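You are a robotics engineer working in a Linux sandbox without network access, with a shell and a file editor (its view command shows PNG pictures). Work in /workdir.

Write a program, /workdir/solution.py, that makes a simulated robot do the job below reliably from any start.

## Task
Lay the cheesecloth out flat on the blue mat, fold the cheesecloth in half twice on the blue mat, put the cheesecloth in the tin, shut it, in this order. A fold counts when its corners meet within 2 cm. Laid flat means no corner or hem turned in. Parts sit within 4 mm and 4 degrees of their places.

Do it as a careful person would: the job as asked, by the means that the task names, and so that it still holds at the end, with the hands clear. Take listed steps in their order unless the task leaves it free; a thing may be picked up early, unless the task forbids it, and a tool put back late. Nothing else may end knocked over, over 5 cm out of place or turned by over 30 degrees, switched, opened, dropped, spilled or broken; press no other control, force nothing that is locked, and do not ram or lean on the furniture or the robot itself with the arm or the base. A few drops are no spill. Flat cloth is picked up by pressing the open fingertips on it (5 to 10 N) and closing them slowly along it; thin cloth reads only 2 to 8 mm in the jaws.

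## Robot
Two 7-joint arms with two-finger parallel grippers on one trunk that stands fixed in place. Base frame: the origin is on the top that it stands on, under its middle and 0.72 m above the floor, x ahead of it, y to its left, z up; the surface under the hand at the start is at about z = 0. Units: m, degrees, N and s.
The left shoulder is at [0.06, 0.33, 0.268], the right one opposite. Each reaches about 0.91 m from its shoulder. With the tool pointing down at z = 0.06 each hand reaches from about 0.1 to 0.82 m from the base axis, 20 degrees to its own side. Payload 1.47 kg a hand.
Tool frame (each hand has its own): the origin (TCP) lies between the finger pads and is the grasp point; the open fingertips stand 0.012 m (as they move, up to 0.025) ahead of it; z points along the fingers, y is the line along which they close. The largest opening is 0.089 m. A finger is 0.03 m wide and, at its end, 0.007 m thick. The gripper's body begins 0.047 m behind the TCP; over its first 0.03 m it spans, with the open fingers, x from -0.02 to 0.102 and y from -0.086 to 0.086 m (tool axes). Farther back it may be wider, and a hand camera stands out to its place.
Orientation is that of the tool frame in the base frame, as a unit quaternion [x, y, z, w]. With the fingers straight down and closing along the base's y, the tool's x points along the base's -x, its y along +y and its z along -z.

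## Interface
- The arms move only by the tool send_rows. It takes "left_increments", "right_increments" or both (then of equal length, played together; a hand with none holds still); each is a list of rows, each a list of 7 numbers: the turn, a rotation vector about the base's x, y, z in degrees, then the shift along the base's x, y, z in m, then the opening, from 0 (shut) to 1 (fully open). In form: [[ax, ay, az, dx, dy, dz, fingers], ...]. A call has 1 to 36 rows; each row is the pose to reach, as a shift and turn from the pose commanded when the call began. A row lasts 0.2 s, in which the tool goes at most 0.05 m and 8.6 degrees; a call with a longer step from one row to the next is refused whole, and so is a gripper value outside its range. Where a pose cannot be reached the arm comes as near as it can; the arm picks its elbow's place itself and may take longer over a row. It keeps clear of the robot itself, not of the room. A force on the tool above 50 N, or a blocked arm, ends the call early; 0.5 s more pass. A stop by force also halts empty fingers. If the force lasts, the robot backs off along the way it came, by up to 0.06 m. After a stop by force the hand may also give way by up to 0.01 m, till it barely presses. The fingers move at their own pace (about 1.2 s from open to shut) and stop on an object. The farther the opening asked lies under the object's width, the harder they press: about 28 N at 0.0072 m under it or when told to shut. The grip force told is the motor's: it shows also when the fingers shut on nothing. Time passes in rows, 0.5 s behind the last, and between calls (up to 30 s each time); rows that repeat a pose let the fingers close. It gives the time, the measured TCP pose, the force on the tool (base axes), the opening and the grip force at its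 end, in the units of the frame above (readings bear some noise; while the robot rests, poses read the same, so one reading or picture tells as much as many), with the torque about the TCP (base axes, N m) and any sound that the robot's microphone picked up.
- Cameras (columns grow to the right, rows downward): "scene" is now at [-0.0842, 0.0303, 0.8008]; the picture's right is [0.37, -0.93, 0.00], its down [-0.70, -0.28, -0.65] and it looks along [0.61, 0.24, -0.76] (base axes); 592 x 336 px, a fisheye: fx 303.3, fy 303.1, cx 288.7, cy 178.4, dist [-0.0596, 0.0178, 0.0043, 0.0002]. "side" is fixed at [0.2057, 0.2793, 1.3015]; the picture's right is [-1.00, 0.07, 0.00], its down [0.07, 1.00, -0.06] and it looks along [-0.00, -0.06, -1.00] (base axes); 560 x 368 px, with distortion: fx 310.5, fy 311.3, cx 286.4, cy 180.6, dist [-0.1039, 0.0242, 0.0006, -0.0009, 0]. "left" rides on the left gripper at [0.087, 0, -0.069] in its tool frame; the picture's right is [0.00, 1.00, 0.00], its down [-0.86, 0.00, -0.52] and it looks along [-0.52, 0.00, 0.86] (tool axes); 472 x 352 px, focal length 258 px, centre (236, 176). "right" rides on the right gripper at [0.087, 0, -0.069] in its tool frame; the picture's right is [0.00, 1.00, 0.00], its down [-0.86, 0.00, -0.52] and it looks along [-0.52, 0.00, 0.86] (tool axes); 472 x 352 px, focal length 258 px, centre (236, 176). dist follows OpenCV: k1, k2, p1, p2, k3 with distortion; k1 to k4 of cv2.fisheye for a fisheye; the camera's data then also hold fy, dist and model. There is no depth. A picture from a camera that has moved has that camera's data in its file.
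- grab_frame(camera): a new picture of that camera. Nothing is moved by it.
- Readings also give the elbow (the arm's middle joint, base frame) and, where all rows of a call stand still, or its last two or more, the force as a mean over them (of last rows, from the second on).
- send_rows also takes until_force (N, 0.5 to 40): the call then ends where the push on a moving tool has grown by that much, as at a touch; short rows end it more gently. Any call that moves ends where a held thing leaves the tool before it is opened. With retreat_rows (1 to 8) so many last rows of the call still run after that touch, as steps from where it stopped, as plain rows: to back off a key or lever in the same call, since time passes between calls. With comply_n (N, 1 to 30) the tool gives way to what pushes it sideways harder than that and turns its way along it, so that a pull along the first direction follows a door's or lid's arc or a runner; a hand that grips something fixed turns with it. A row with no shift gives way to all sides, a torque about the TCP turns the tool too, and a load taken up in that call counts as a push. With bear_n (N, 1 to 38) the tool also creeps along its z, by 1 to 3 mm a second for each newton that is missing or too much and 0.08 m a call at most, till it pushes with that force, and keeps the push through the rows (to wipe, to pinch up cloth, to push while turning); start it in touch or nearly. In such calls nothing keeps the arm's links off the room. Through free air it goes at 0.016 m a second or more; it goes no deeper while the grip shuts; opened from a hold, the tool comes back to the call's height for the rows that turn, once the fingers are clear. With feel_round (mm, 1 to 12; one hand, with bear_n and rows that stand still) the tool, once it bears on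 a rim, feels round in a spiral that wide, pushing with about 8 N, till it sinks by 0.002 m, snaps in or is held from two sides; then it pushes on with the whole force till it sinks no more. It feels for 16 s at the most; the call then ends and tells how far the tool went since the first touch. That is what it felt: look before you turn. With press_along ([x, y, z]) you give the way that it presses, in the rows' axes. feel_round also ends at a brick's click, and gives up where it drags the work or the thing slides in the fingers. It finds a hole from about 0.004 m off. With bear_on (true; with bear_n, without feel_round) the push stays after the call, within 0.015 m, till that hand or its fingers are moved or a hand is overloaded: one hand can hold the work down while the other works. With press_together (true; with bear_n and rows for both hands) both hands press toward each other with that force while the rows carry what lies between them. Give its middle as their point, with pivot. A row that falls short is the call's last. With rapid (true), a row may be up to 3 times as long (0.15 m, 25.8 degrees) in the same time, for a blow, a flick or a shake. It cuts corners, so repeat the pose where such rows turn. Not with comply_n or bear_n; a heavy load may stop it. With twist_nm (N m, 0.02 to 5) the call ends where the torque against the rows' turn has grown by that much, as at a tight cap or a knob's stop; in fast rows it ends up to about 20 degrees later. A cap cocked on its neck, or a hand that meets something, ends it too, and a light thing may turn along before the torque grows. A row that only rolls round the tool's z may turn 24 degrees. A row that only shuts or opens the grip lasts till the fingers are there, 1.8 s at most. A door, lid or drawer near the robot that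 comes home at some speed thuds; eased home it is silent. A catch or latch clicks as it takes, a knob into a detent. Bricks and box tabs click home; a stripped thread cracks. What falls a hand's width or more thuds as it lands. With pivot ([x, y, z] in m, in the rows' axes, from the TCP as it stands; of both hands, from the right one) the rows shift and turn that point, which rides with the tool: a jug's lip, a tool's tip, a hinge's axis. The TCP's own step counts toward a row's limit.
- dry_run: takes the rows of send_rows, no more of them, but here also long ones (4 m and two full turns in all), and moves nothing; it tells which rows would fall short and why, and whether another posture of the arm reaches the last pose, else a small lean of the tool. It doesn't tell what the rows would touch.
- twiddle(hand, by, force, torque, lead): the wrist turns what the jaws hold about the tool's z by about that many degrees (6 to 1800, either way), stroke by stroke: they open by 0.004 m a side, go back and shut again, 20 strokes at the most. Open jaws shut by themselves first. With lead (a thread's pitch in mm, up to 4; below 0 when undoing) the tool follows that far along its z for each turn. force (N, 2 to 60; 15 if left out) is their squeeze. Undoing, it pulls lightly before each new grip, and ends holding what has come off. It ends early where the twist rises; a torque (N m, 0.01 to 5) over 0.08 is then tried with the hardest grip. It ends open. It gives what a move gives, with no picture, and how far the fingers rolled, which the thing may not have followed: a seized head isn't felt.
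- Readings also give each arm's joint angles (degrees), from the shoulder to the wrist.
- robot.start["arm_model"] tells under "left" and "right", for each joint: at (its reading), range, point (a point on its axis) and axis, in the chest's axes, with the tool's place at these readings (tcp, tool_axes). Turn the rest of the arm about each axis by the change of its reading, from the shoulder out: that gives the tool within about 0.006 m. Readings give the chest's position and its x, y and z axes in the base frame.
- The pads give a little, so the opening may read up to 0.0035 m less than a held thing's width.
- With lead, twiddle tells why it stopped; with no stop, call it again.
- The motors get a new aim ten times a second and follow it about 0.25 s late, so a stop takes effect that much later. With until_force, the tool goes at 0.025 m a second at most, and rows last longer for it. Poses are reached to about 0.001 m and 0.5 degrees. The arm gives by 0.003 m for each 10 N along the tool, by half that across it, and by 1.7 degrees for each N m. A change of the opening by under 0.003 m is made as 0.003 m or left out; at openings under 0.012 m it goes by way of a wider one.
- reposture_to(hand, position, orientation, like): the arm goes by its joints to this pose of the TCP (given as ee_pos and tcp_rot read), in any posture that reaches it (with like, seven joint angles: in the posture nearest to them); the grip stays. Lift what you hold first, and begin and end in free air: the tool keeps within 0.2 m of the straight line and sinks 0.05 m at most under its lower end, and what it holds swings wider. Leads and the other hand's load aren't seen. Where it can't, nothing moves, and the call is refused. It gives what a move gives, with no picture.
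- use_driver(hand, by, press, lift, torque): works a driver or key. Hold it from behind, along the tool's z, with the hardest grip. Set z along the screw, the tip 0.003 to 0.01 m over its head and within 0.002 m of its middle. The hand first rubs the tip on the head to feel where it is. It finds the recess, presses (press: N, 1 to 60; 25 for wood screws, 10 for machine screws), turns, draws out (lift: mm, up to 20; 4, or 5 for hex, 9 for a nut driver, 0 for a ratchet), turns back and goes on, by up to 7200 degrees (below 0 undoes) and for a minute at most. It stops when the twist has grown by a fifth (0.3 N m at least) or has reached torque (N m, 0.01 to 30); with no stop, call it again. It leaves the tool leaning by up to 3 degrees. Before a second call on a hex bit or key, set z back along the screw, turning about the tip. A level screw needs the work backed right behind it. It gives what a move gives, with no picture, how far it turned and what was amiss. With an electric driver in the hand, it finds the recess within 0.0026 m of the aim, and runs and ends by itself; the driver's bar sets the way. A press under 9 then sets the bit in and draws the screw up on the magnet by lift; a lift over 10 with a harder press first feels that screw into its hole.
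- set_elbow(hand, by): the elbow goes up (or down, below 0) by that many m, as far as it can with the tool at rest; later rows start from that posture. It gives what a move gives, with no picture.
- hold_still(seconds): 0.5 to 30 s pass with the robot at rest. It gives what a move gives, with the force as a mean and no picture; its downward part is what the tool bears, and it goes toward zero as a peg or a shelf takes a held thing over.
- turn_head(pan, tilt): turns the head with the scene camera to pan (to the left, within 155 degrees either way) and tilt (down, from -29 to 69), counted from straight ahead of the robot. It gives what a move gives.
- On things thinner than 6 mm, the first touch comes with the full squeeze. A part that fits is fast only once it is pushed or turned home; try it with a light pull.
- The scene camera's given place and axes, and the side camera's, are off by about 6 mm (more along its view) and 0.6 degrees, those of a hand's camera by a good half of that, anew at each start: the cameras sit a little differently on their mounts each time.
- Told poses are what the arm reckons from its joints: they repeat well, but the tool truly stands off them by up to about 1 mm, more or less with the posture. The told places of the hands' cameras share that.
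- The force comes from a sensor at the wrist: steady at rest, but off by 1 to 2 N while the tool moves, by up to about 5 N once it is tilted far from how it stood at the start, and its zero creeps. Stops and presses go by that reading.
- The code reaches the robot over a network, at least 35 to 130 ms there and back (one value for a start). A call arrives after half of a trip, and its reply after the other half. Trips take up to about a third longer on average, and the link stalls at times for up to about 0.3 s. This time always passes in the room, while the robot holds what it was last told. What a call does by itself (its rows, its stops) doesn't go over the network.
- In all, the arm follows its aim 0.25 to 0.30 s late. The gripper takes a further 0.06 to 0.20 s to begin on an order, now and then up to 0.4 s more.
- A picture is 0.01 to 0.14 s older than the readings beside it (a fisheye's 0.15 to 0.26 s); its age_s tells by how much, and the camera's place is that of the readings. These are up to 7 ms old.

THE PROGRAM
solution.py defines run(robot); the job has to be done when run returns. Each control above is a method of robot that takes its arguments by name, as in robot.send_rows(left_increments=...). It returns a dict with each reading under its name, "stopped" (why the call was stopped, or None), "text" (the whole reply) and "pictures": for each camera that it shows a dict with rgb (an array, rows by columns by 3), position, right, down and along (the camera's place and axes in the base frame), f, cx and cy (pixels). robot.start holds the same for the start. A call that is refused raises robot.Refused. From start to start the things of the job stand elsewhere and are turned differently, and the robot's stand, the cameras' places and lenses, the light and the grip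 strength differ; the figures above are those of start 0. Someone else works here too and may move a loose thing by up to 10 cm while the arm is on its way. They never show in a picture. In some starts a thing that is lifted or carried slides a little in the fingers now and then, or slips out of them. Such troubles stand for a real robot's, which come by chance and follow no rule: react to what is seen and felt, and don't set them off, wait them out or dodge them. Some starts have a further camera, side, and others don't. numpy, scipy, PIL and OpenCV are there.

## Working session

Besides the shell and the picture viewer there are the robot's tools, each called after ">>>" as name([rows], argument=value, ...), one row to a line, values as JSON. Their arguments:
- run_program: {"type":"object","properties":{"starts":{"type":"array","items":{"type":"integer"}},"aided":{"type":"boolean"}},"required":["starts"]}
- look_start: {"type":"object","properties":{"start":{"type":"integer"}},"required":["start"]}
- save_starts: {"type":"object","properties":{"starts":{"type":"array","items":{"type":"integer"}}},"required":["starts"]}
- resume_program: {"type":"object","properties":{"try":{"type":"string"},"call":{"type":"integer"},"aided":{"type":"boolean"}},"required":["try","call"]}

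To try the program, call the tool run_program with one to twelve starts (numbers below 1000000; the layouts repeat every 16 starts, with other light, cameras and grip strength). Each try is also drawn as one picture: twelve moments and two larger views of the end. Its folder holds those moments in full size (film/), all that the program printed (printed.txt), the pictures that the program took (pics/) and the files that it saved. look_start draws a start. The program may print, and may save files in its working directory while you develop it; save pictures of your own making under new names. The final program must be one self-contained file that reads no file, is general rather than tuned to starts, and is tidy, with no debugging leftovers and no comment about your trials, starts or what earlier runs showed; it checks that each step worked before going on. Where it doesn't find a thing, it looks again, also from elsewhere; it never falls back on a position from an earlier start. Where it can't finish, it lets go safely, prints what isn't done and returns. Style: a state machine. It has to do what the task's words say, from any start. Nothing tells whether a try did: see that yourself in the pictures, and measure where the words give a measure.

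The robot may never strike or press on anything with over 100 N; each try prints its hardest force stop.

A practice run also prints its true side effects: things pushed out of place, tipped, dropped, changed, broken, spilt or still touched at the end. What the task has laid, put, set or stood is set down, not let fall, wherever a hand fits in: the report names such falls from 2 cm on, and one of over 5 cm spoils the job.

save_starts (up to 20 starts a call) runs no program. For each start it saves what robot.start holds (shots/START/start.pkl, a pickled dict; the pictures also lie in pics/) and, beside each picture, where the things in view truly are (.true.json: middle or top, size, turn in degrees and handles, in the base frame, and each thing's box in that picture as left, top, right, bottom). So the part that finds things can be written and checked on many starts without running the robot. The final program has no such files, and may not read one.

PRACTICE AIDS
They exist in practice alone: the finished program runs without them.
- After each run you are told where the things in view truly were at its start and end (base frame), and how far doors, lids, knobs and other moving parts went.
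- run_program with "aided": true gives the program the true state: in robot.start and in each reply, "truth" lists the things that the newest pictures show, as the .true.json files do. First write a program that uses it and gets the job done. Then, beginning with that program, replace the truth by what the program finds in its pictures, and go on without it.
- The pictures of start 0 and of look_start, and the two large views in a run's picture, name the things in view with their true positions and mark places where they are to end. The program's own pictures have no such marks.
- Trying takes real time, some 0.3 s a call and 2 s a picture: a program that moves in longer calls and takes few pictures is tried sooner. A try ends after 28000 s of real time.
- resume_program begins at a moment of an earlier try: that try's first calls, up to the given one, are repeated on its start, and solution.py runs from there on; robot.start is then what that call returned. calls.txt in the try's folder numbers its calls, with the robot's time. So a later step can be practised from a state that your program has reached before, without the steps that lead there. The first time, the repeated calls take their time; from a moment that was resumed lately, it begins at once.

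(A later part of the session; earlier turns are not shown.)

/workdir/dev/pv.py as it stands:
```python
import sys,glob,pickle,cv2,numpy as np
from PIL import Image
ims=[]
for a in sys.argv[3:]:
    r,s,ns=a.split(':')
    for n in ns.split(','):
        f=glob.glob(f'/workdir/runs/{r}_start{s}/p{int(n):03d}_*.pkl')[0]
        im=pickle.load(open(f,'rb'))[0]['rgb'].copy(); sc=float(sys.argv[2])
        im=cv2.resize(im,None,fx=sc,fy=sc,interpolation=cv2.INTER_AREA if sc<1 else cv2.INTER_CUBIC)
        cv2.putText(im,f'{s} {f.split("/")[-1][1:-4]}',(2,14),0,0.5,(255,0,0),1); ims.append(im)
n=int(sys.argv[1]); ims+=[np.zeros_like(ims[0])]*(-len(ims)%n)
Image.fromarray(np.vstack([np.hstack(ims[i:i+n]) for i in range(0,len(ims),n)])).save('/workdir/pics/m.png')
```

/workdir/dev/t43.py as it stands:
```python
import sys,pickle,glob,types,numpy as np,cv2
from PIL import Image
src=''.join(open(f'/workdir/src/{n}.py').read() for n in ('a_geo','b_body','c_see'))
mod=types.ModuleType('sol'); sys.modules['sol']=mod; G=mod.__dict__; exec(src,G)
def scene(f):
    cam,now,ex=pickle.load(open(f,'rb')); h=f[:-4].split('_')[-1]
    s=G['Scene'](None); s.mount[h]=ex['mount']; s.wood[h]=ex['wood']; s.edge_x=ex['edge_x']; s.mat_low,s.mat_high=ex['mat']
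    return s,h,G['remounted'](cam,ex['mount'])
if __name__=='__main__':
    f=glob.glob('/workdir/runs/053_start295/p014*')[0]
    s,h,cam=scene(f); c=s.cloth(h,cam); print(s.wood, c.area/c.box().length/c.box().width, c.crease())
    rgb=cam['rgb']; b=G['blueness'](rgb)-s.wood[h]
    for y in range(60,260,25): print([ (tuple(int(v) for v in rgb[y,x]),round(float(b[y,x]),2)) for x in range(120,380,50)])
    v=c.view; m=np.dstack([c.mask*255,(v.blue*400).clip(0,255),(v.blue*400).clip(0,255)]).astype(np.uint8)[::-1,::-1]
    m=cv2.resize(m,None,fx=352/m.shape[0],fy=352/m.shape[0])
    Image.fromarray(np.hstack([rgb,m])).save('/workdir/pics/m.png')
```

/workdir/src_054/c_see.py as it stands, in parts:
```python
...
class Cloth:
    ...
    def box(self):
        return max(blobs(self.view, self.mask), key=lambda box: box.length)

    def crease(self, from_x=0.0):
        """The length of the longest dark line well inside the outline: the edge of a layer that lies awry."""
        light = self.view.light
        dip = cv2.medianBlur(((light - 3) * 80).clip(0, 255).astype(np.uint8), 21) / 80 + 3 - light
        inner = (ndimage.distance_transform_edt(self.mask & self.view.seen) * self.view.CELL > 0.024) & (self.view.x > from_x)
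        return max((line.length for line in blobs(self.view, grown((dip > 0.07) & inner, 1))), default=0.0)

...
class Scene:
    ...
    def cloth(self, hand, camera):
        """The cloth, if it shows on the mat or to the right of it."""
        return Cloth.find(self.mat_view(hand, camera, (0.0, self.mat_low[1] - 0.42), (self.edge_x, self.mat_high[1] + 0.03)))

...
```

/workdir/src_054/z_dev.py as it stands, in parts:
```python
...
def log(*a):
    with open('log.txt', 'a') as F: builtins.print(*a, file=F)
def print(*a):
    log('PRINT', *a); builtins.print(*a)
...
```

```bash
cd /workdir; ls runs/053_start297/p0*fold_twice* runs/053_start297/p0*flatten* runs/053_start288/p0*f[ol]* runs/053_start291/p0*f[ol]* | xargs -n1 basename | tr '\n' ' '; python3 dev/pv.py 4 0.8 053:297:16,17,18,19 053:288:15,16,17,18 2>&1 | tail -1
```

```text
p014_fold_twice_left.pkl p015_fold_twice_left.pkl p016_fold_twice_left.pkl p017_flatten_left.pkl p016_fold_twice_left.pkl p017_fold_twice_left.pkl p018_fold_twice_left.pkl p019_flatten_left.pkl p014_fold_twice_left.pkl p015_fold_twice_left.pkl p016_fold_twice_left.pkl p017_flatten_left.pkl 
```

```bash
cd /workdir/dev; cat > t44.py <<'E'
from t43 import *
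import re
rows=[]
for d in sorted(glob.glob('/workdir/runs/05[0-3]_*')+glob.glob('/workdir/runs/049_*')):
    L=open(d+'/log.txt').read().split('\n'); stage=None
    for l in L:
        m=re.match(r'[\d.]+ == (\w+) \(stage (\d)',l)
        if m: stage=int(m.group(2))
        m=re.match(r'[\d.]+ pic (\d+) assess own (\[\[.*\]\])',l)
        if m and stage==3:
            o=np.array(eval(m.group(2)))*1e3; D=o[:,None]-o
            f=glob.glob(f'{d}/p{int(m.group(1)):03d}_*')[0]; s,h,cam=scene(f); c=s.cloth(h,cam)
            if c is None or not c.in_sight.all(): continue
            b=c.box(); y=G['wrap'](b.yaw,90); U=G['unit']; ax,ay=U(y),U(y+90)
            X,Y=c.edge@ax,c.edge@ay
            def ext(A,B,lo,hi): 
                k=(B>B.min()+lo*np.ptp(B))&(B<B.min()+hi*np.ptp(B)); return np.ptp(A[k])*1e3
            rows.append((np.linalg.norm(D[...,:2],axis=2).max(),f'{d[-12:]} 2D {np.linalg.norm(D[...,:2],axis=2).max():3.0f} 3D {np.linalg.norm(D,axis=2).max():3.0f} X {np.ptp(X)*1e3:.0f} Y {np.ptp(Y)*1e3:.0f} Yfar {ext(Y,X,.7,1):.0f} Ynear {ext(Y,X,0,.3):.0f} Xleft {ext(X,Y,.7,1):.0f} Xright {ext(X,Y,0,.3):.0f} fill {c.area/b.length/b.width:.3f} crease {c.crease()*1e3:.0f} {c.crease(b.middle[0])*1e3:.0f} {(o[1:]-o[0]).round().astype(int).tolist()}'))
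for _,r in sorted(rows): print(r)
E
python3 t44.py
```

```text
049_start225 2D   6 3D  10 X 166 Y 154 Yfar 153 Ynear 151 Xleft 163 Xright 156 fill 0.918 crease 0 0 [[5, -3, 0], [5, 0, 7], [5, -4, 8]]
052_start276 2D   8 3D  14 X 157 Y 155 Yfar 155 Ynear 152 Xleft 156 Xright 154 fill 0.947 crease 0 0 [[4, 3, 2], [4, 2, 13], [2, -5, 10]]
049_start230 2D   9 3D  17 X 157 Y 160 Yfar 156 Ynear 158 Xleft 153 Xright 157 fill 0.942 crease 3 0 [[1, 3, 1], [1, 7, 16], [-2, -1, 5]]
049_start224 2D   9 3D  10 X 157 Y 155 Yfar 148 Ynear 154 Xleft 150 Xright 156 fill 0.938 crease 1 1 [[6, -2, 2], [9, -1, 4], [6, -7, 5]]
050_start241 2D   9 3D  18 X 171 Y 154 Yfar 154 Ynear 150 Xleft 170 Xright 162 fill 0.920 crease 13 0 [[-2, 0, 5], [0, -8, 15], [-7, -6, -2]]
052_start270 2D   9 3D  19 X 156 Y 154 Yfar 152 Ynear 153 Xleft 155 Xright 155 fill 0.968 crease 0 0 [[4, -1, 1], [5, 0, 8], [8, -5, 16]]
049_start231 2D   9 3D  14 X 158 Y 156 Yfar 150 Ynear 156 Xleft 153 Xright 157 fill 0.942 crease 0 0 [[8, -2, 3], [6, -2, 13], [-1, -5, 12]]
052_start273 2D   9 3D  16 X 160 Y 155 Yfar 155 Ynear 153 Xleft 160 Xright 154 fill 0.943 crease 0 0 [[1, -2, 1], [0, 1, 10], [-3, -8, 14]]
049_start224 2D  10 3D  16 X 157 Y 157 Yfar 152 Ynear 154 Xleft 153 Xright 156 fill 0.949 crease 0 0 [[7, 1, 0], [3, -1, 15], [3, -8, 10]]
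049_start231 2D  10 3D  10 X 158 Y 154 Yfar 147 Ynear 154 Xleft 151 Xright 157 fill 0.944 crease 0 0 [[5, -4, 1], [6, -1, 3], [-3, -5, 5]]
049_start231 2D  11 3D  19 X 158 Y 155 Yfar 151 Ynear 155 Xleft 153 Xright 157 fill 0.950 crease 0 0 [[7, -1, 8], [3, -1, 19], [0, -9, 15]]
050_start254 2D  12 3D  17 X 157 Y 156 Yfar 155 Ynear 155 Xleft 157 Xright 157 fill 0.966 crease 0 0 [[3, -3, 0], [6, 5, 13], [0, -5, 16]]
051_start261 2D  12 3D  14 X 162 Y 158 Yfar 155 Ynear 158 Xleft 156 Xright 157 fill 0.937 crease 2 2 [[6, 0, 1], [2, 11, 9], [3, -1, 10]]
051_start268 2D  12 3D  16 X 162 Y 159 Yfar 159 Ynear 157 Xleft 162 Xright 160 fill 0.971 crease 0 0 [[11, -5, 0], [7, 4, 12], [8, -6, 8]]
050_start249 2D  12 3D  19 X 158 Y 160 Yfar 160 Ynear 155 Xleft 153 Xright 158 fill 0.945 crease 0 0 [[-1, -1, 2], [1, 11, 15], [1, 4, 17]]
049_start228 2D  12 3D  24 X 159 Y 161 Yfar 151 Ynear 161 Xleft 158 Xright 159 fill 0.912 crease 4 4 [[2, 1, 2], [9, 7, 5], [-1, 0, 24]]
049_start228 2D  13 3D  23 X 159 Y 158 Yfar 153 Ynear 158 Xleft 153 Xright 159 fill 0.948 crease 0 0 [[4, 0, 2], [8, 10, 7], [-1, 7, 22]]
049_start228 2D  13 3D  25 X 159 Y 159 Yfar 150 Ynear 159 Xleft 155 Xright 159 fill 0.926 crease 0 0 [[1, 1, 2], [7, 10, 8], [-3, 2, 25]]
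051_start263 2D  13 3D  18 X 159 Y 163 Yfar 158 Ynear 160 Xleft 159 Xright 154 fill 0.933 crease 5 5 [[9, -3, 2], [4, 9, 15], [3, -2, 11]]
053_start290 2D  13 3D  20 X 155 Y 158 Yfar 158 Ynear 152 Xleft 153 Xright 155 fill 0.959 crease 0 0 [[4, 1, 2], [7, 5, 10], [6, -8, 17]]
051_start259 2D  13 3D  15 X 158 Y 161 Yfar 160 Ynear 157 Xleft 156 Xright 158 fill 0.962 crease 0 0 [[5, -4, 0], [5, 6, 11], [7, -7, 10]]
050_start240 2D  14 3D  17 X 159 Y 160 Yfar 160 Ynear 159 Xleft 157 Xright 158 fill 0.964 crease 0 0 [[4, -2, 1], [3, 10, 10], [10, -2, 13]]
050_start246 2D  14 3D  19 X 158 Y 155 Yfar 155 Ynear 155 Xleft 157 Xright 157 fill 0.963 crease 0 0 [[4, -3, 1], [6, 2, 10], [6, -12, 13]]
051_start257 2D  14 3D  15 X 158 Y 158 Yfar 154 Ynear 158 Xleft 156 Xright 158 fill 0.959 crease 6 6 [[12, -7, 0], [12, 7, 4], [7, -5, 10]]
052_start279 2D  14 3D  18 X 162 Y 157 Yfar 157 Ynear 153 Xleft 162 Xright 154 fill 0.944 crease 38 0 [[5, -2, 1], [-1, 0, 13], [-2, -14, 11]]
052_start281 2D  14 3D  18 X 162 Y 154 Yfar 154 Ynear 153 Xleft 161 Xright 157 fill 0.949 crease 20 0 [[7, -2, 4], [6, -7, 16], [2, -14, 11]]
053_start301 2D  14 3D  16 X 163 Y 163 Yfar 163 Ynear 157 Xleft 163 Xright 159 fill 0.934 crease 0 0 [[4, -1, 2], [0, 10, 13], [-2, -4, 11]]
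049_start232 2D  14 3D  15 X 159 Y 151 Yfar 146 Ynear 151 Xleft 153 Xright 156 fill 0.931 crease 22 22 [[6, -1, 2], [5, -2, 9], [3, -14, 5]]
049_start222 2D  15 3D  15 X 156 Y 158 Yfar 154 Ynear 155 Xleft 149 Xright 154 fill 0.945 crease 0 0 [[6, -2, 0], [8, 5, 6], [4, -9, 5]]
053_start292 2D  15 3D  17 X 163 Y 163 Yfar 163 Ynear 159 Xleft 163 Xright 158 fill 0.952 crease 0 0 [[6, -1, 1], [0, 10, 12], [0, -5, 13]]
049_start231 2D  15 3D  16 X 158 Y 155 Yfar 149 Ynear 154 Xleft 154 Xright 157 fill 0.950 crease 0 0 [[8, -4, 3], [10, -8, 10], [-5, -9, 10]]
049_start225 2D  16 3D  16 X 164 Y 156 Yfar 154 Ynear 153 Xleft 161 Xright 164 fill 0.958 crease 7 0 [[-3, -8, 7], [-12, 2, -1], [2, -5, -1]]
050_start244 2D  16 3D  21 X 166 Y 161 Yfar 158 Ynear 161 Xleft 166 Xright 158 fill 0.935 crease 0 0 [[3, -1, 1], [9, 9, 8], [16, 0, 14]]
051_start260 2D  16 3D  18 X 159 Y 157 Yfar 155 Ynear 156 Xleft 155 Xright 159 fill 0.952 crease 47 12 [[6, -2, 0], [6, 14, 7], [-6, 5, 12]]
051_start266 2D  16 3D  18 X 160 Y 157 Yfar 153 Ynear 157 Xleft 158 Xright 160 fill 0.965 crease 0 0 [[14, -8, 0], [14, 5, 3], [9, 3, 13]]
049_start228 2D  16 3D  21 X 160 Y 159 Yfar 155 Ynear 159 Xleft 153 Xright 160 fill 0.948 crease 0 0 [[5, 4, 1], [6, 15, 2], [0, 13, 16]]
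052_start272 2D  16 3D  20 X 160 Y 157 Yfar 157 Ynear 155 Xleft 160 Xright 156 fill 0.960 crease 21 0 [[6, 1, 2], [-1, 4, 13], [-10, 4, 13]]
052_start271 2D  16 3D  20 X 158 Y 157 Yfar 156 Ynear 157 Xleft 156 Xright 157 fill 0.973 crease 17 13 [[8, -3, 3], [9, -2, 12], [-1, -15, 13]]
049_start230 2D  17 3D  17 X 157 Y 160 Yfar 157 Ynear 157 Xleft 151 Xright 156 fill 0.946 crease 9 9 [[4, -2, 0], [5, 7, 9], [5, -10, 6]]
052_start274 2D  17 3D  20 X 160 Y 156 Yfar 156 Ynear 154 Xleft 160 Xright 156 fill 0.960 crease 4 0 [[9, -4, 1], [9, -1, 11], [8, -15, 10]]
049_start230 2D  17 3D  17 X 157 Y 159 Yfar 159 Ynear 158 Xleft 152 Xright 157 fill 0.944 crease 0 0 [[0, 5, -2], [-1, 17, 4], [-6, 3, 3]]
051_start256 2D  17 3D  19 X 157 Y 160 Yfar 160 Ynear 158 Xleft 155 Xright 156 fill 0.969 crease 0 0 [[10, 0, 2], [9, 11, 12], [15, -5, 11]]
049_start230 2D  17 3D  19 X 157 Y 162 Yfar 162 Ynear 158 Xleft 152 Xright 157 fill 0.940 crease 0 0 [[0, 6, 0], [-2, 17, 8], [-5, 2, 5]]
053_start297 2D  17 3D  33 X 160 Y 165 Yfar 162 Ynear 162 Xleft 160 Xright 157 fill 0.922 crease 4 4 [[5, 1, 1], [6, 8, 31], [17, -3, 9]]
053_start297 2D  17 3D  33 X 160 Y 165 Yfar 162 Ynear 162 Xleft 160 Xright 157 fill 0.925 crease 10 10 [[5, 1, 1], [6, 8, 31], [17, -3, 9]]
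053_start297 2D  17 3D  33 X 160 Y 165 Yfar 162 Ynear 162 Xleft 160 Xright 157 fill 0.927 crease 3 2 [[5, 1, 1], [6, 8, 31], [17, -3, 9]]
053_start297 2D  17 3D  33 X 160 Y 165 Yfar 163 Ynear 162 Xleft 160 Xright 157 fill 0.923 crease 10 10 [[5, 1, 1], [6, 8, 31], [17, -3, 9]]
053_start297 2D  17 3D  33 X 160 Y 165 Yfar 163 Ynear 162 Xleft 160 Xright 157 fill 0.923 crease 6 4 [[5, 1, 1], [6, 8, 31], [17, -3, 9]]
053_start297 2D  17 3D  33 X 160 Y 165 Yfar 163 Ynear 162 Xleft 160 Xright 157 fill 0.923 crease 6 6 [[5, 1, 1], [6, 8, 31], [17, -3, 9]]
053_start297 2D  17 3D  33 X 160 Y 165 Yfar 163 Ynear 162 Xleft 160 Xright 157 fill 0.925 crease 1 0 [[5, 1, 1], [6, 8, 31], [17, -3, 9]]
053_start297 2D  17 3D  33 X 160 Y 165 Yfar 163 Ynear 162 Xleft 160 Xright 157 fill 0.925 crease 4 0 [[5, 1, 1], [6, 8, 31], [17, -3, 9]]
053_start297 2D  17 3D  33 X 160 Y 165 Yfar 163 Ynear 162 Xleft 160 Xright 158 fill 0.921 crease 0 0 [[5, 1, 1], [6, 8, 31], [17, -3, 9]]
053_start297 2D  17 3D  33 X 160 Y 165 Yfar 163 Ynear 162 Xleft 160 Xright 158 fill 0.921 crease 4 4 [[5, 1, 1], [6, 8, 31], [17, -3, 9]]
053_start297 2D  17 3D  33 X 160 Y 165 Yfar 163 Ynear 162 Xleft 160 Xright 158 fill 0.922 crease 7 7 [[5, 1, 1], [6, 8, 31], [17, -3, 9]]
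053_start297 2D  17 3D  33 X 160 Y 165 Yfar 163 Ynear 162 Xleft 160 Xright 158 fill 0.926 crease 10 10 [[5, 1, 1], [6, 8, 31], [17, -3, 9]]
053_start297 2D  17 3D  33 X 160 Y 166 Yfar 162 Ynear 162 Xleft 160 Xright 157 fill 0.919 crease 6 6 [[5, 1, 1], [6, 8, 31], [17, -3, 9]]
053_start297 2D  17 3D  33 X 160 Y 166 Yfar 162 Ynear 162 Xleft 160 Xright 157 fill 0.921 crease 2 2 [[5, 1, 1], [6, 8, 31], [17, -3, 9]]
053_start297 2D  17 3D  33 X 160 Y 166 Yfar 163 Ynear 162 Xleft 160 Xright 158 fill 0.919 crease 9 9 [[5, 1, 1], [6, 8, 31], [17, -3, 9]]
053_start297 2D  17 3D  33 X 161 Y 164 Yfar 162 Ynear 162 Xleft 160 Xright 157 fill 0.926 crease 12 12 [[5, 1, 1], [6, 8, 31], [17, -3, 9]]
053_start297 2D  17 3D  33 X 161 Y 164 Yfar 163 Ynear 162 Xleft 160 Xright 158 fill 0.922 crease 1 1 [[5, 1, 1], [6, 8, 31], [17, -3, 9]]
053_start297 2D  17 3D  33 X 161 Y 165 Yfar 163 Ynear 162 Xleft 160 Xright 157 fill 0.920 crease 6 6 [[5, 1, 1], [6, 8, 31], [17, -3, 9]]
049_start229 2D  17 3D  19 X 158 Y 151 Yfar 148 Ynear 151 Xleft 151 Xright 153 fill 0.935 crease 21 21 [[6, -2, 2], [7, -2, 13], [-2, -17, 6]]
049_start230 2D  18 3D  18 X 157 Y 161 Yfar 161 Ynear 158 Xleft 152 Xright 157 fill 0.940 crease 2 2 [[-1, 5, 0], [-1, 18, 3], [-5, 2, 3]]
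049_start230 2D  18 3D  18 X 158 Y 161 Yfar 161 Ynear 157 Xleft 151 Xright 158 fill 0.934 crease 0 0 [[-1, 5, -1], [-2, 18, 1], [-4, 3, 3]]
050_start253 2D  18 3D  20 X 163 Y 163 Yfar 163 Ynear 152 Xleft 163 Xright 161 fill 0.932 crease 0 0 [[9, -7, 0], [18, 3, 8], [10, -7, 12]]
051_start264 2D  18 3D  18 X 160 Y 159 Yfar 159 Ynear 156 Xleft 157 Xright 159 fill 0.963 crease 0 0 [[8, -3, 0], [7, 12, 10], [-2, -4, 11]]
050_start247 2D  19 3D  20 X 160 Y 167 Yfar 167 Ynear 159 Xleft 158 Xright 160 fill 0.942 crease 29 0 [[9, -6, 2], [15, 11, 8], [11, -6, 13]]
053_start302 2D  19 3D  19 X 162 Y 162 Yfar 162 Ynear 156 Xleft 162 Xright 156 fill 0.947 crease 5 0 [[7, -1, 1], [2, 9, 8], [-3, -9, 12]]
053_start294 2D  20 3D  20 X 158 Y 162 Yfar 162 Ynear 157 Xleft 156 Xright 158 fill 0.968 crease 11 0 [[5, -2, 0], [8, 10, 9], [-1, -8, 12]]
049_start223 2D  23 3D  29 X 166 Y 154 Yfar 149 Ynear 154 Xleft 160 Xright 166 fill 0.926 crease 36 36 [[21, -9, 18], [13, -1, 10], [11, -6, 0]]
052_start284 2D  25 3D  27 X 160 Y 157 Yfar 157 Ynear 153 Xleft 160 Xright 157 fill 0.954 crease 7 0 [[13, -3, 0], [18, -2, 10], [11, -22, 11]]
052_start278 2D  25 3D  27 X 157 Y 156 Yfar 156 Ynear 152 Xleft 157 Xright 156 fill 0.973 crease 0 0 [[9, -3, 0], [11, -3, 13], [9, -23, 12]]
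049_start227 2D  27 3D  28 X 162 Y 169 Yfar 167 Ynear 165 Xleft 162 Xright 157 fill 0.919 crease 0 0 [[11, -3, 0], [16, 22, 8], [20, 3, 15]]
049_start227 2D  28 3D  30 X 160 Y 160 Yfar 158 Ynear 156 Xleft 160 Xright 158 fill 0.948 crease 14 0 [[-14, -22, 14], [-17, -22, -5], [-5, -25, -5]]
053_start297 2D  29 3D  29 X 157 Y 165 Yfar 165 Ynear 161 Xleft 154 Xright 157 fill 0.954 crease 0 0 [[9, -1, 0], [0, 25, 3], [10, -2, 6]]
049_start221 2D  30 3D  31 X 159 Y 161 Yfar 157 Ynear 157 Xleft 152 Xright 158 fill 0.928 crease 20 20 [[7, -3, 2], [7, 10, 14], [-14, -11, 5]]
050_start242 2D  30 3D  30 X 160 Y 169 Yfar 169 Ynear 166 Xleft 160 Xright 158 fill 0.955 crease 0 0 [[9, -3, 0], [10, 27, 2], [15, 3, 12]]
053_start291 2D  33 3D  34 X 159 Y 168 Yfar 168 Ynear 159 Xleft 155 Xright 159 fill 0.943 crease 70 56 [[11, -5, 0], [12, 25, 7], [-2, -5, 15]]
051_start263 2D  33 3D  43 X 158 Y 160 Yfar 159 Ynear 157 Xleft 149 Xright 158 fill 0.909 crease 32 30 [[4, 10, 4], [6, 25, 6], [-6, -6, 34]]
050_start243 2D  35 3D  35 X 158 Y 167 Yfar 164 Ynear 167 Xleft 158 Xright 157 fill 0.954 crease 0 0 [[7, 0, 1], [7, 34, 4], [12, 27, 8]]
051_start258 2D  36 3D  36 X 159 Y 162 Yfar 161 Ynear 158 Xleft 155 Xright 157 fill 0.945 crease 13 13 [[10, -2, -1], [10, 17, 5], [7, -19, 5]]
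049_start221 2D  39 3D  39 X 156 Y 154 Yfar 149 Ynear 153 Xleft 149 Xright 156 fill 0.932 crease 0 0 [[-36, -7, -8], [2, 3, -10], [-1, 3, -3]]
049_start232 2D  43 3D  49 X 169 Y 161 Yfar 149 Ynear 160 Xleft 169 Xright 154 fill 0.851 crease 43 43 [[-4, -36, 27], [-25, 1, 2], [-17, 2, 0]]
053_start288 2D  49 3D  55 X 162 Y 159 Yfar 158 Ynear 156 Xleft 162 Xright 156 fill 0.936 crease 44 44 [[3, 26, -3], [-2, 30, 10], [5, -19, 29]]
```

```bash
cd /workdir; for s in 304 306; do grep -n -A60 "== take_lid" runs/054_start$s/log.txt | grep -v "^.*RES\|room\|tin (" | cut -c1-220 | head -42; done; grep -E "take_lid|shut" runs/054_start304/moves.txt | sed -E 's/J\[[^]]*\]//g' | cut -c1-220
```

```text
105:329.2 == take_lid (stage 4; call 156)
106-331.7 pic 34 take_lid lid [0.073, 0.624, 0.02] 43.0 0 tin [0.402, 0.54, 0.025] 90.0
107-     lid (B([0.0726 0.6226] yaw 43.0 0.0815 x 0.0151 top 0.0000), B([0.0737 0.623 ] yaw 42.8 0.2240 x 0.2240 top 0.0207))
108-334.4 pic 35 take_lid lid [0.073, 0.624, 0.02] 43.0 0 tin [0.402, 0.54, 0.025] 90.0
109-PRINT take_lid: the handle was missed
110-342.0 == recover (stage 4; call 165)
111-343.2 == check_shut (stage 4; call 166)
112-344.7 pic 36 check_shut lid [0.065, 0.675, 0.02] 43.0 0 tin [0.402, 0.54, 0.025] 90.0
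113-     lid (B([0.0641 0.6755] yaw 43.8 0.0807 x 0.0157 top 0.0000), B([0.0651 0.6747] yaw 43.4 0.2240 x 0.2240 top 0.0210))
114-347.0 pic 37 check_shut lid [0.065, 0.675, 0.02] 43.0 0 tin None None
115-     lid (B([0.0642 0.6745] yaw 43.8 0.0807 x 0.0149 top 0.0000), B([0.0651 0.6753] yaw 43.3 0.2240 x 0.2240 top 0.0208))
116-347.0 == check_stowed (stage 4; call 170)
117-350.2 pic 38 check_stowed own [[0.493, 0.591, 0.005], [0.485, 0.609, 0.005], [0.488, 0.619, 0.007], [0.487, 0.616, 0.005]] open 0.26 top 0.022
119-350.2 pic 39 check_stowed own [[0.493, 0.591, 0.005], [0.485, 0.609, 0.005], [0.488, 0.619, 0.007], [0.487, 0.616, 0.005]] open 0.26 top 0.022
120-     B([0.4153 0.5421] yaw 0.0 0.1530 x 0.1520 top 0.0000) fill 0.956 sight 0.99 sides [0.141 0.146 0.143 0.144]
121-     crease 0.000 blunt 0.010
123:350.2 == take_lid (stage 4; call 173)
124-353.6 pic 40 take_lid lid [0.065, 0.675, 0.02] 43.0 0 tin None None
125-     lid (B([0.0644 0.6742] yaw 43.2 0.0808 x 0.0147 top 0.0000), B([0.0652 0.6751] yaw 43.3 0.2240 x 0.2240 top 0.0208))
126-356.4 pic 41 take_lid lid [0.065, 0.675, 0.02] 43.0 0 tin [0.402, 0.54, 0.025] 90.0
127-362.2 == shut (stage 4; call 181)
128-PRINT shut: the lid does not go down over the rim
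129-368.9 == recover (stage 4; call 183)
130-379.2 == check_shut (stage 4; call 187)
131-380.7 pic 42 check_shut lid [0.065, 0.675, 0.02] 44.0 0 tin None None
132-     lid (B([0.0643 0.6744] yaw 43.2 0.0808 x 0.0148 top 0.0000), B([0.0653 0.675 ] yaw 43.5 0.2240 x 0.2240 top 0.0206))
133-380.7 == check_stowed (stage 4; call 189)
134-384.0 pic 43 check_stowed own [[0.493, 0.591, 0.005], [0.485, 0.609, 0.005], [0.488, 0.618, 0.007], [0.487, 0.616, 0.005]] open 0.26 top 0.022
136-384.0 pic 44 check_stowed own [[0.493, 0.591, 0.005], [0.485, 0.609, 0.005], [0.488, 0.618, 0.007], [0.487, 0.616, 0.005]] open 0.26 top 0.022
137-     B([0.4159 0.5424] yaw 0.0 0.1540 x 0.1520 top 0.0000) fill 0.950 sight 0.99 sides [0.142 0.146 0.142 0.144]
138-     crease 0.000 blunt 0.011
140:384.0 == take_lid (stage 4; call 192)
141-387.4 pic 45 take_lid lid [0.065, 0.675, 0.02] 44.0 0 tin None None
142-     lid (B([0.0645 0.6742] yaw 43.9 0.0807 x 0.0146 top 0.0000), B([0.0654 0.6751] yaw 43.5 0.2240 x 0.2240 top 0.0207))
143-389.3 pic 46 take_lid lid [0.065, 0.675, 0.02] 44.0 0 tin [0.402, 0.54, 0.025] 90.0
144-395.3 == shut (stage 4; call 200)
145-405.1 == check_shut (stage 4; call 204)
146-408.7 pic 47 check_shut lid [0.402, 0.539, 0.058] 90.0 0 tin [0.402, 0.54, 0.025] 90.0
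147-     lid (B([0.402  0.5382] yaw 90.0 0.0810 x 0.0140 top 0.0000), B([0.4016 0.5394] yaw 90.0 0.2240 x 0.2240 top 0.0573))
148-PRINT The cloth lies folded in the shut tin.
149-PRINT ['check_shut'] 1155
98:314.4 == take_lid (stage 4; call 156)
99-317.6 pic 31 take_lid lid [0.025, 0.634, 0.02] 78.0 0 tin [0.352, 0.59, 0.025] 90.0
100-     lid (B([0.0238 0.6342] yaw 78.7 0.0826 x 0.0159 top 0.0000), B([0.0251 0.6361] yaw 78.3 0.2240 x 0.2240 top 0.0217))
101-321.6 pic 32 take_lid lid [0.025, 0.634, 0.02] 78.0 0 tin [0.352, 0.59, 0.025] 90.0
102-PRINT take_lid: the handle was missed
103-328.4 == recover (stage 4; call 166)
104-329.7 == check_shut (stage 4; call 167)
105-331.3 pic 33 check_shut lid [0.1, 0.639, 0.02] 78.0 0 tin [0.352, 0.59, 0.025] 90.0
106-     lid (B([0.0992 0.6393] yaw 78.4 0.0810 x 0.0174 top 0.0000), B([0.0979 0.6404] yaw 78.2 0.2240 x 0.2240 top 0.0222))
107-332.5 pic 34 check_shut lid [0.1, 0.639, 0.02] 78.0 0 tin [0.352, 0.59, 0.025] 90.0
108-     lid (B([0.0994 0.6391] yaw 78.5 0.0810 x 0.0154 top 0.0000), B([0.0998 0.6405] yaw 78.2 0.2240 x 0.2240 top 0.0218))
109-332.5 == check_stowed (stage 4; call 171)
110-334.7 pic 35 check_stowed own [[0.416, 0.632, 0.006], [0.298, 0.593, 0.006], [0.427, 0.664, 0.005], [0.396, 0.644, 0.005]] open 0.29 top 0.06
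112-334.7 pic 36 check_stowed own [[0.416, 0.632, 0.006], [0.298, 0.593, 0.006], [0.427, 0.664, 0.005], [0.396, 0.644, 0.005]] open 0.29 top 0.06
113-     B([0.3571 0.5681] yaw 15.4 0.1875 x 0.1505 top 0.0000) fill 0.853 sight 0.61 sides [0.169 0.124 0.154 0.112]
114-     crease 0.000 blunt 0.037
116:334.7 == take_lid (stage 4; call 174)
117-336.6 pic 37 take_lid lid [0.1, 0.639, 0.02] 78.0 0 tin [0.352, 0.59, 0.025] 90.0
118-     lid (B([0.0996 0.6396] yaw 78.1 0.0810 x 0.0153 top 0.0000), B([0.1    0.6411] yaw 78.2 0.2240 x 0.2240 top 0.0220))
119-338.6 pic 38 take_lid lid [0.1, 0.639, 0.02] 78.0 0 tin [0.352, 0.59, 0.025] 90.0
120-344.4 == shut (stage 4; call 182)
121-353.1 == check_shut (stage 4; call 186)
122-354.3 pic 39 check_shut lid [0.352, 0.59, 0.058] 90.0 0 tin [0.352, 0.59, 0.025] 90.0
123-     lid (B([0.3535 0.5904] yaw 90.0 0.0820 x 0.0150 top 0.0000), B([0.3535 0.5915] yaw 90.2 0.2240 x 0.2240 top 0.0578))
124-PRINT The cloth lies folded in the shut tin.
125-PRINT ['check_shut'] 1089
210.3 +2.2 send_rows move<hover<shut_on<stroke | l [0.3907 0.0799 0.0625] -135 [ 5. -6.] g0.0  F[-0.4, 0.1, 0.4]
211.2 +0.9 send_rows set_grips<shut_on<stroke<flatten | l [0.3904 0.08   0.0628] -135 [ 6. -6.] g0.0  F[-0.3, -0.2, 0.5]
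212.8 +1.6 send_rows move<shut_on<stroke<flatten | l [0.3907 0.0795 0.0132] -135 [ 5. -5.] g0.0  F[0.0, -0.1, 0.3]
297.8 +3.0 reposture_to reposture<hover<shut_on<stroke<settle | l [0.4399 0.5611 0.1025] -225 [-0. -0.] g88.9  F[0.2, 0.0, -0.2]
298.9 +1.1 send_rows move<hover<shut_on<stroke | l [0.4401 0.5621 0.0634] -225 [6. 6.] g20.3  F[0.1, -1.1, 0.0]
299.8 +0.9 send_rows set_grips<shut_on<stroke<settle | l [0.4402 0.5621 0.0639] -225 [6. 6.] g0.0  F[0.4, -0.5, -0.1]
301.4 +1.6 send_rows move<shut_on<stroke<settle | l [0.4403 0.5623 0.0125] -225 [6. 6.] g0.0  F[0.6, -0.4, -0.1]
315.7 +3.1 reposture_to reposture<hover<shut_on<press<settle | l [0.4733 0.6025 0.1024] -135 [-0.  0.] g88.9  F[0.3, -0.5, 0.1]
317.1 +1.4 send_rows move<hover<shut_on<press | l [0.4731 0.6027 0.0617] -135 [0. 0.] g10.5  F[0.7, -0.2, 0.0]
318.0 +0.9 send_rows set_grips<shut_on<press<settle | l [0.4732 0.6028 0.0615] -135 [0. 0.] g0.0  F[0.7, -0.2, -0.3]
319.7 +1.7 send_rows move<shut_on<press<settle | l [0.4732 0.6027 0.0122] -135 [0. 0.] g0.0  F[0.2, -0.2, 0.1]
331.7 +2.5 reposture_to reposture<go<look<search<find_lid<take_lid | l [0.0859 0.6092 0.2662] -135 [11. 11.] g88.9  F[0.4, -0.1, -0.2]
331.7 +0.0 grab_frame picture<camera<look<search<find_lid<take_lid
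334.4 +2.7 send_rows move<hover<take_lid | l [0.0736 0.6234 0.0811] -137 [0. 0.] g40.2  F[0.5, -0.4, 0.0]
334.4 +0.0 grab_frame picture<camera<take_lid
335.8 +1.4 send_rows move<take_lid | l [0.0738 0.6226 0.0331] -137 [-0. -0.] g40.2  F[0.5, -0.3, 0.2]
337.9 +2.1 send_rows move<take_lid | l [0.0738 0.6232 0.0141] -137 [ 0. -0.] g40.6  F[0.6, -0.1, 0.8] stopped in row 7 (left hand): the force on the tool changed by as much as was asked; the commanded pose now lies on th
338.9 +1.0 send_rows move<take_lid | l [0.0739 0.6226 0.019 ] -137 [ 0. -0.] g40.2  F[0.5, 0.0, -0.1]
340.5 +1.6 send_rows set_grips<take_lid | l [0.0739 0.6228 0.0191] -137 [ 0. -0.] g0.0  F[0.3, -0.1, 0.0]
342.0 +1.5 send_rows set_grips<take_lid | l [0.0739 0.6228 0.019 ] -137 [ 0. -0.] g40.2  F[0.4, 0.0, -0.1]
344.7 +0.0 grab_frame picture<camera<look<search<find_lid<check_shut
347.0 +0.0 grab_frame picture<camera<look<search<find_lid<check_shut
353.6 +3.4 reposture_to reposture<go<look<search<find_lid<take_lid | l [0.0561 0.6667 0.2662] -135 [11. 11.] g88.9  F[0.6, -0.6, 0.0]
353.6 +0.0 grab_frame picture<camera<look<search<find_lid<take_lid
356.4 +2.8 send_rows move<hover<take_lid | l [0.0641 0.6747 0.0814] -137 [0. 0.] g39.8  F[0.4, -0.3, -0.3]
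356.4 +0.0 grab_frame picture<camera<take_lid
357.8 +1.4 send_rows move<take_lid | l [0.0654 0.6745 0.0326] -137 [ 0. -0.] g39.8  F[0.5, -0.1, -0.4]
359.7 +1.9 send_rows move<take_lid | l [0.0651 0.6756 0.0141] -137 [ 0. -0.] g39.8  F[0.5, -0.7, 1.0] stopped in row 7 (left hand): the force on the tool changed by as much as was asked; the commanded pose now lies on th
360.5 +0.8 send_rows move<take_lid | l [0.0652 0.675  0.0197] -137 [ 0. -0.] g39.8  F[0.8, -0.7, -0.2]
362.2 +1.7 send_rows set_grips<take_lid | l [0.0651 0.6749 0.0198] -137 [-0. -0.] g14.0  F[0.7, -0.7, 0.1]
367.1 +4.9 send_rows move<carry_lid<shut | l [0.4025 0.54   0.0804] -90 [-0.  0.] g14.0  F[0.6, -0.2, -2.1]
368.9 +1.8 send_rows move<carry_lid<shut | l [0.4016 0.5396 0.0658] -90 [-0.  0.] g14.0  F[0.5, -0.3, -2.1] stopped in row 6 (left hand): the force on the tool changed by as much as was asked; the commanded pose now lies
380.7 +0.0 grab_frame picture<camera<look<search<find_lid<check_shut
387.4 +3.4 reposture_to reposture<go<look<search<find_lid<take_lid | l [0.0562 0.6654 0.2663] -135 [10. 11.] g88.9  F[0.5, -0.5, -0.3]
387.4 +0.0 grab_frame picture<camera<look<search<find_lid<take_lid
389.3 +1.9 send_rows move<hover<take_lid | l [0.0656 0.676  0.0804] -137 [ 0. -0.] g40.6  F[0.8, 0.1, -0.8]
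389.3 +0.0 grab_frame picture<camera<take_lid
390.7 +1.4 send_rows move<take_lid | l [0.0653 0.6745 0.0335] -137 [-0. -0.] g40.6  F[0.7, -0.2, -0.1]
392.8 +2.1 send_rows move<take_lid | l [0.0653 0.6745 0.0139] -137 [0. 0.] g40.6  F[0.5, -0.7, 0.7] stopped in row 7 (left hand): the force on the tool changed by as much as was asked; the commanded pose now lies on the 
393.6 +0.8 send_rows move<take_lid | l [0.0651 0.675  0.0196] -137 [-0.  0.] g40.6  F[0.6, -0.1, 0.2]
395.3 +1.7 send_rows set_grips<take_lid | l [0.0652 0.675  0.0198] -136 [-0.  0.] g14.0  F[0.5, -0.2, 0.0]
400.2 +4.9 send_rows move<carry_lid<shut | l [0.4022 0.5392 0.0803] -90 [-0. -0.] g14.0  F[0.6, 0.2, -2.4]
402.4 +2.2 send_rows move<carry_lid<shut | l [0.4018 0.5389 0.0576] -90 [ 0. -0.] g14.0  F[0.9, -0.5, -2.3] stopped in row 8 (left hand): the force on the tool changed by as much as was asked; the commanded pose now lies
403.9 +1.5 send_rows set_grips<let_lid_go<shut | l [0.4017 0.5391 0.0577] -90 [ 0. -0.] g40.6  F[0.8, -0.2, -0.4]
405.1 +1.2 send_rows move<withdraw<let_lid_go<shut | l [0.4018 0.5391 0.1474] -90 [0. 0.] g40.6  F[0.0, -0.3, -0.1]
407.0 +1.9 reposture_to reposture<go<look<search<find_lid<check_shut | l [0.4017 0.5266 0.2666] -90 [-0. 15.] g40.6  F[0.7, -0.1, 0.0]
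408.7 +1.7 send_rows set_grips<go<look<search<find_lid<check_shut | l [0.4017 0.5267 0.2664] -90 [-0. 15.] g88.9  F[0.5, -0.3, -0.3]
408.7 +0.0 grab_frame picture<camera<look<search<find_lid<check_shut
```

```bash
cd /workdir; for d in runs/05[234]_*; do awk -v d=$d '/== check_stowed/{f=1} f&&/ pic .* own /{o=$0} f&&/ B\(.*fill/{b=$0} f&&/crease/{c=$0} /== take_lid/{if(f){sub(/.*own/,"",o); sub(/.*yaw/,"",b); sub(/top.*\)/,"",b); sub(/sides.*/,"",b); print substr(d,6), b, c, o}; f=0}' $d/log.txt; done | cut -c1-230
```

```text
053_start290  84.6 0.1522 x 0.1494  fill 0.954 sight 0.95       crease 0.000 blunt 0.008  [[0.435, 0.653, 0.005], [0.433, 0.659, 0.005], [0.432, 0.672, 0.005], [0.434, 0.662, 0.012]] open 0.27 top 0.024
053_start292  87.3 0.1581 x 0.1524  fill 0.953 sight 1.00       crease 0.000 blunt 0.011  [[0.465, 0.657, 0.005], [0.467, 0.662, 0.005], [0.472, 0.671, 0.01], [0.474, 0.653, 0.013]] open 0.28 top 0.023
053_start294  97.7 0.1548 x 0.1486  fill 0.951 sight 1.00       crease 0.004 blunt 0.009  [[0.473, 0.588, 0.005], [0.475, 0.601, 0.005], [0.47, 0.616, 0.009], [0.473, 0.6, 0.012]] open 0.27 top 0.026
053_start301  96.3 0.1613 x 0.1495  fill 0.935 sight 1.00       crease 0.000 blunt 0.012  [[0.411, 0.568, 0.005], [0.413, 0.572, 0.006], [0.408, 0.582, 0.013], [0.408, 0.567, 0.017]] open 0.27 top 0.023
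053_start301  96.6 0.1614 x 0.1483  fill 0.940 sight 1.00       crease 0.000 blunt 0.012  [[0.411, 0.568, 0.005], [0.413, 0.572, 0.006], [0.408, 0.582, 0.013], [0.408, 0.567, 0.017]] open 0.27 top 0.023
053_start302  90.7 0.1594 x 0.1581  fill 0.924 sight 1.00       crease 0.000 blunt 0.017  [[0.467, 0.557, 0.005], [0.467, 0.565, 0.005], [0.474, 0.57, 0.012], [0.484, 0.543, 0.012]] open 0.28 top 0.024
053_start302  0.0 0.1590 x 0.1590  fill 0.923 sight 1.00       crease 0.000 blunt 0.019  [[0.467, 0.557, 0.005], [0.467, 0.565, 0.005], [0.474, 0.57, 0.012], [0.484, 0.543, 0.012]] open 0.28 top 0.024
053_start302  0.7 0.1600 x 0.1596  fill 0.915 sight 1.00       crease 0.003 blunt 0.018  [[0.467, 0.557, 0.005], [0.467, 0.565, 0.005], [0.474, 0.57, 0.012], [0.484, 0.543, 0.012]] open 0.28 top 0.024
054_start304  0.0 0.1520 x 0.1520  fill 0.962 sight 1.00       crease 0.000 blunt 0.009  [[0.493, 0.591, 0.005], [0.485, 0.609, 0.005], [0.488, 0.619, 0.007], [0.487, 0.616, 0.005]] open 0.26 top 0.022
054_start304  0.0 0.1530 x 0.1520  fill 0.956 sight 0.99       crease 0.000 blunt 0.010  [[0.493, 0.591, 0.005], [0.485, 0.609, 0.005], [0.488, 0.619, 0.007], [0.487, 0.616, 0.005]] open 0.26 top 0.022
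054_start304  0.0 0.1540 x 0.1520  fill 0.950 sight 0.99       crease 0.000 blunt 0.011  [[0.493, 0.591, 0.005], [0.485, 0.609, 0.005], [0.488, 0.618, 0.007], [0.487, 0.616, 0.005]] open 0.26 top 0.022
054_start305  90.0 0.1670 x 0.1590  fill 0.868 sight 0.72       crease 0.000 blunt 0.031  [[0.311, 0.57, 0.009], [0.35, 0.583, 0.005], [0.368, 0.662, 0.005], [0.349, 0.657, 0.005]] open 0.28 top 0.07
054_start306  15.5 0.1898 x 0.1503  fill 0.849 sight 0.61       crease 0.000 blunt 0.037  [[0.416, 0.632, 0.006], [0.298, 0.593, 0.006], [0.427, 0.664, 0.005], [0.396, 0.644, 0.005]] open 0.29 top 0.06
054_start306  15.4 0.1875 x 0.1505  fill 0.853 sight 0.61       crease 0.000 blunt 0.037  [[0.416, 0.632, 0.006], [0.298, 0.593, 0.006], [0.427, 0.664, 0.005], [0.396, 0.644, 0.005]] open 0.29 top 0.06
054_start307  85.7 0.1604 x 0.1452  fill 0.937 sight 1.00       crease 0.004 blunt 0.011  [[0.43, 0.645, 0.007], [0.428, 0.65, 0.005], [0.434, 0.658, 0.006], [0.417, 0.669, 0.005]] open 0.26 top 0.027
054_start308  93.5 0.1575 x 0.1487  fill 0.910 sight 0.82       crease 0.000 blunt 0.014  [[0.48, 0.605, 0.007], [0.472, 0.637, 0.007], [0.483, 0.658, 0.005], [0.446, 0.636, 0.006]] open 0.25 top 0.046
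054_start309  92.9 0.1534 x 0.1447  fill 0.932 sight 1.00       crease 0.000 blunt 0.018  [[0.479, 0.642, 0.005], [0.46, 0.651, 0.005], [0.472, 0.664, 0.005], [0.461, 0.653, 0.006]] open 0.25 top 0.033
054_start313  14.3 0.1882 x 0.1450  fill 0.855 sight 0.84       crease 0.001 blunt 0.027  [[0.484, 0.595, 0.006], [0.387, 0.58, 0.005], [0.475, 0.615, 0.006], [0.475, 0.611, 0.005]] open 0.27 top 0.039
054_start316  88.8 0.1564 x 0.1512  fill 0.921 sight 1.00       crease 0.000 blunt 0.015  [[0.388, 0.643, 0.013], [0.386, 0.65, 0.005], [0.377, 0.66, 0.005], [0.347, 0.641, 0.008]] open 0.27 top 0.034
054_start318  82.7 0.1529 x 0.1525  fill 0.951 sight 1.00       crease 0.000 blunt 0.009  [[0.475, 0.556, 0.009], [0.472, 0.559, 0.008], [0.474, 0.554, 0.017], [0.479, 0.549, 0.01]] open 0.26 top 0.02
```

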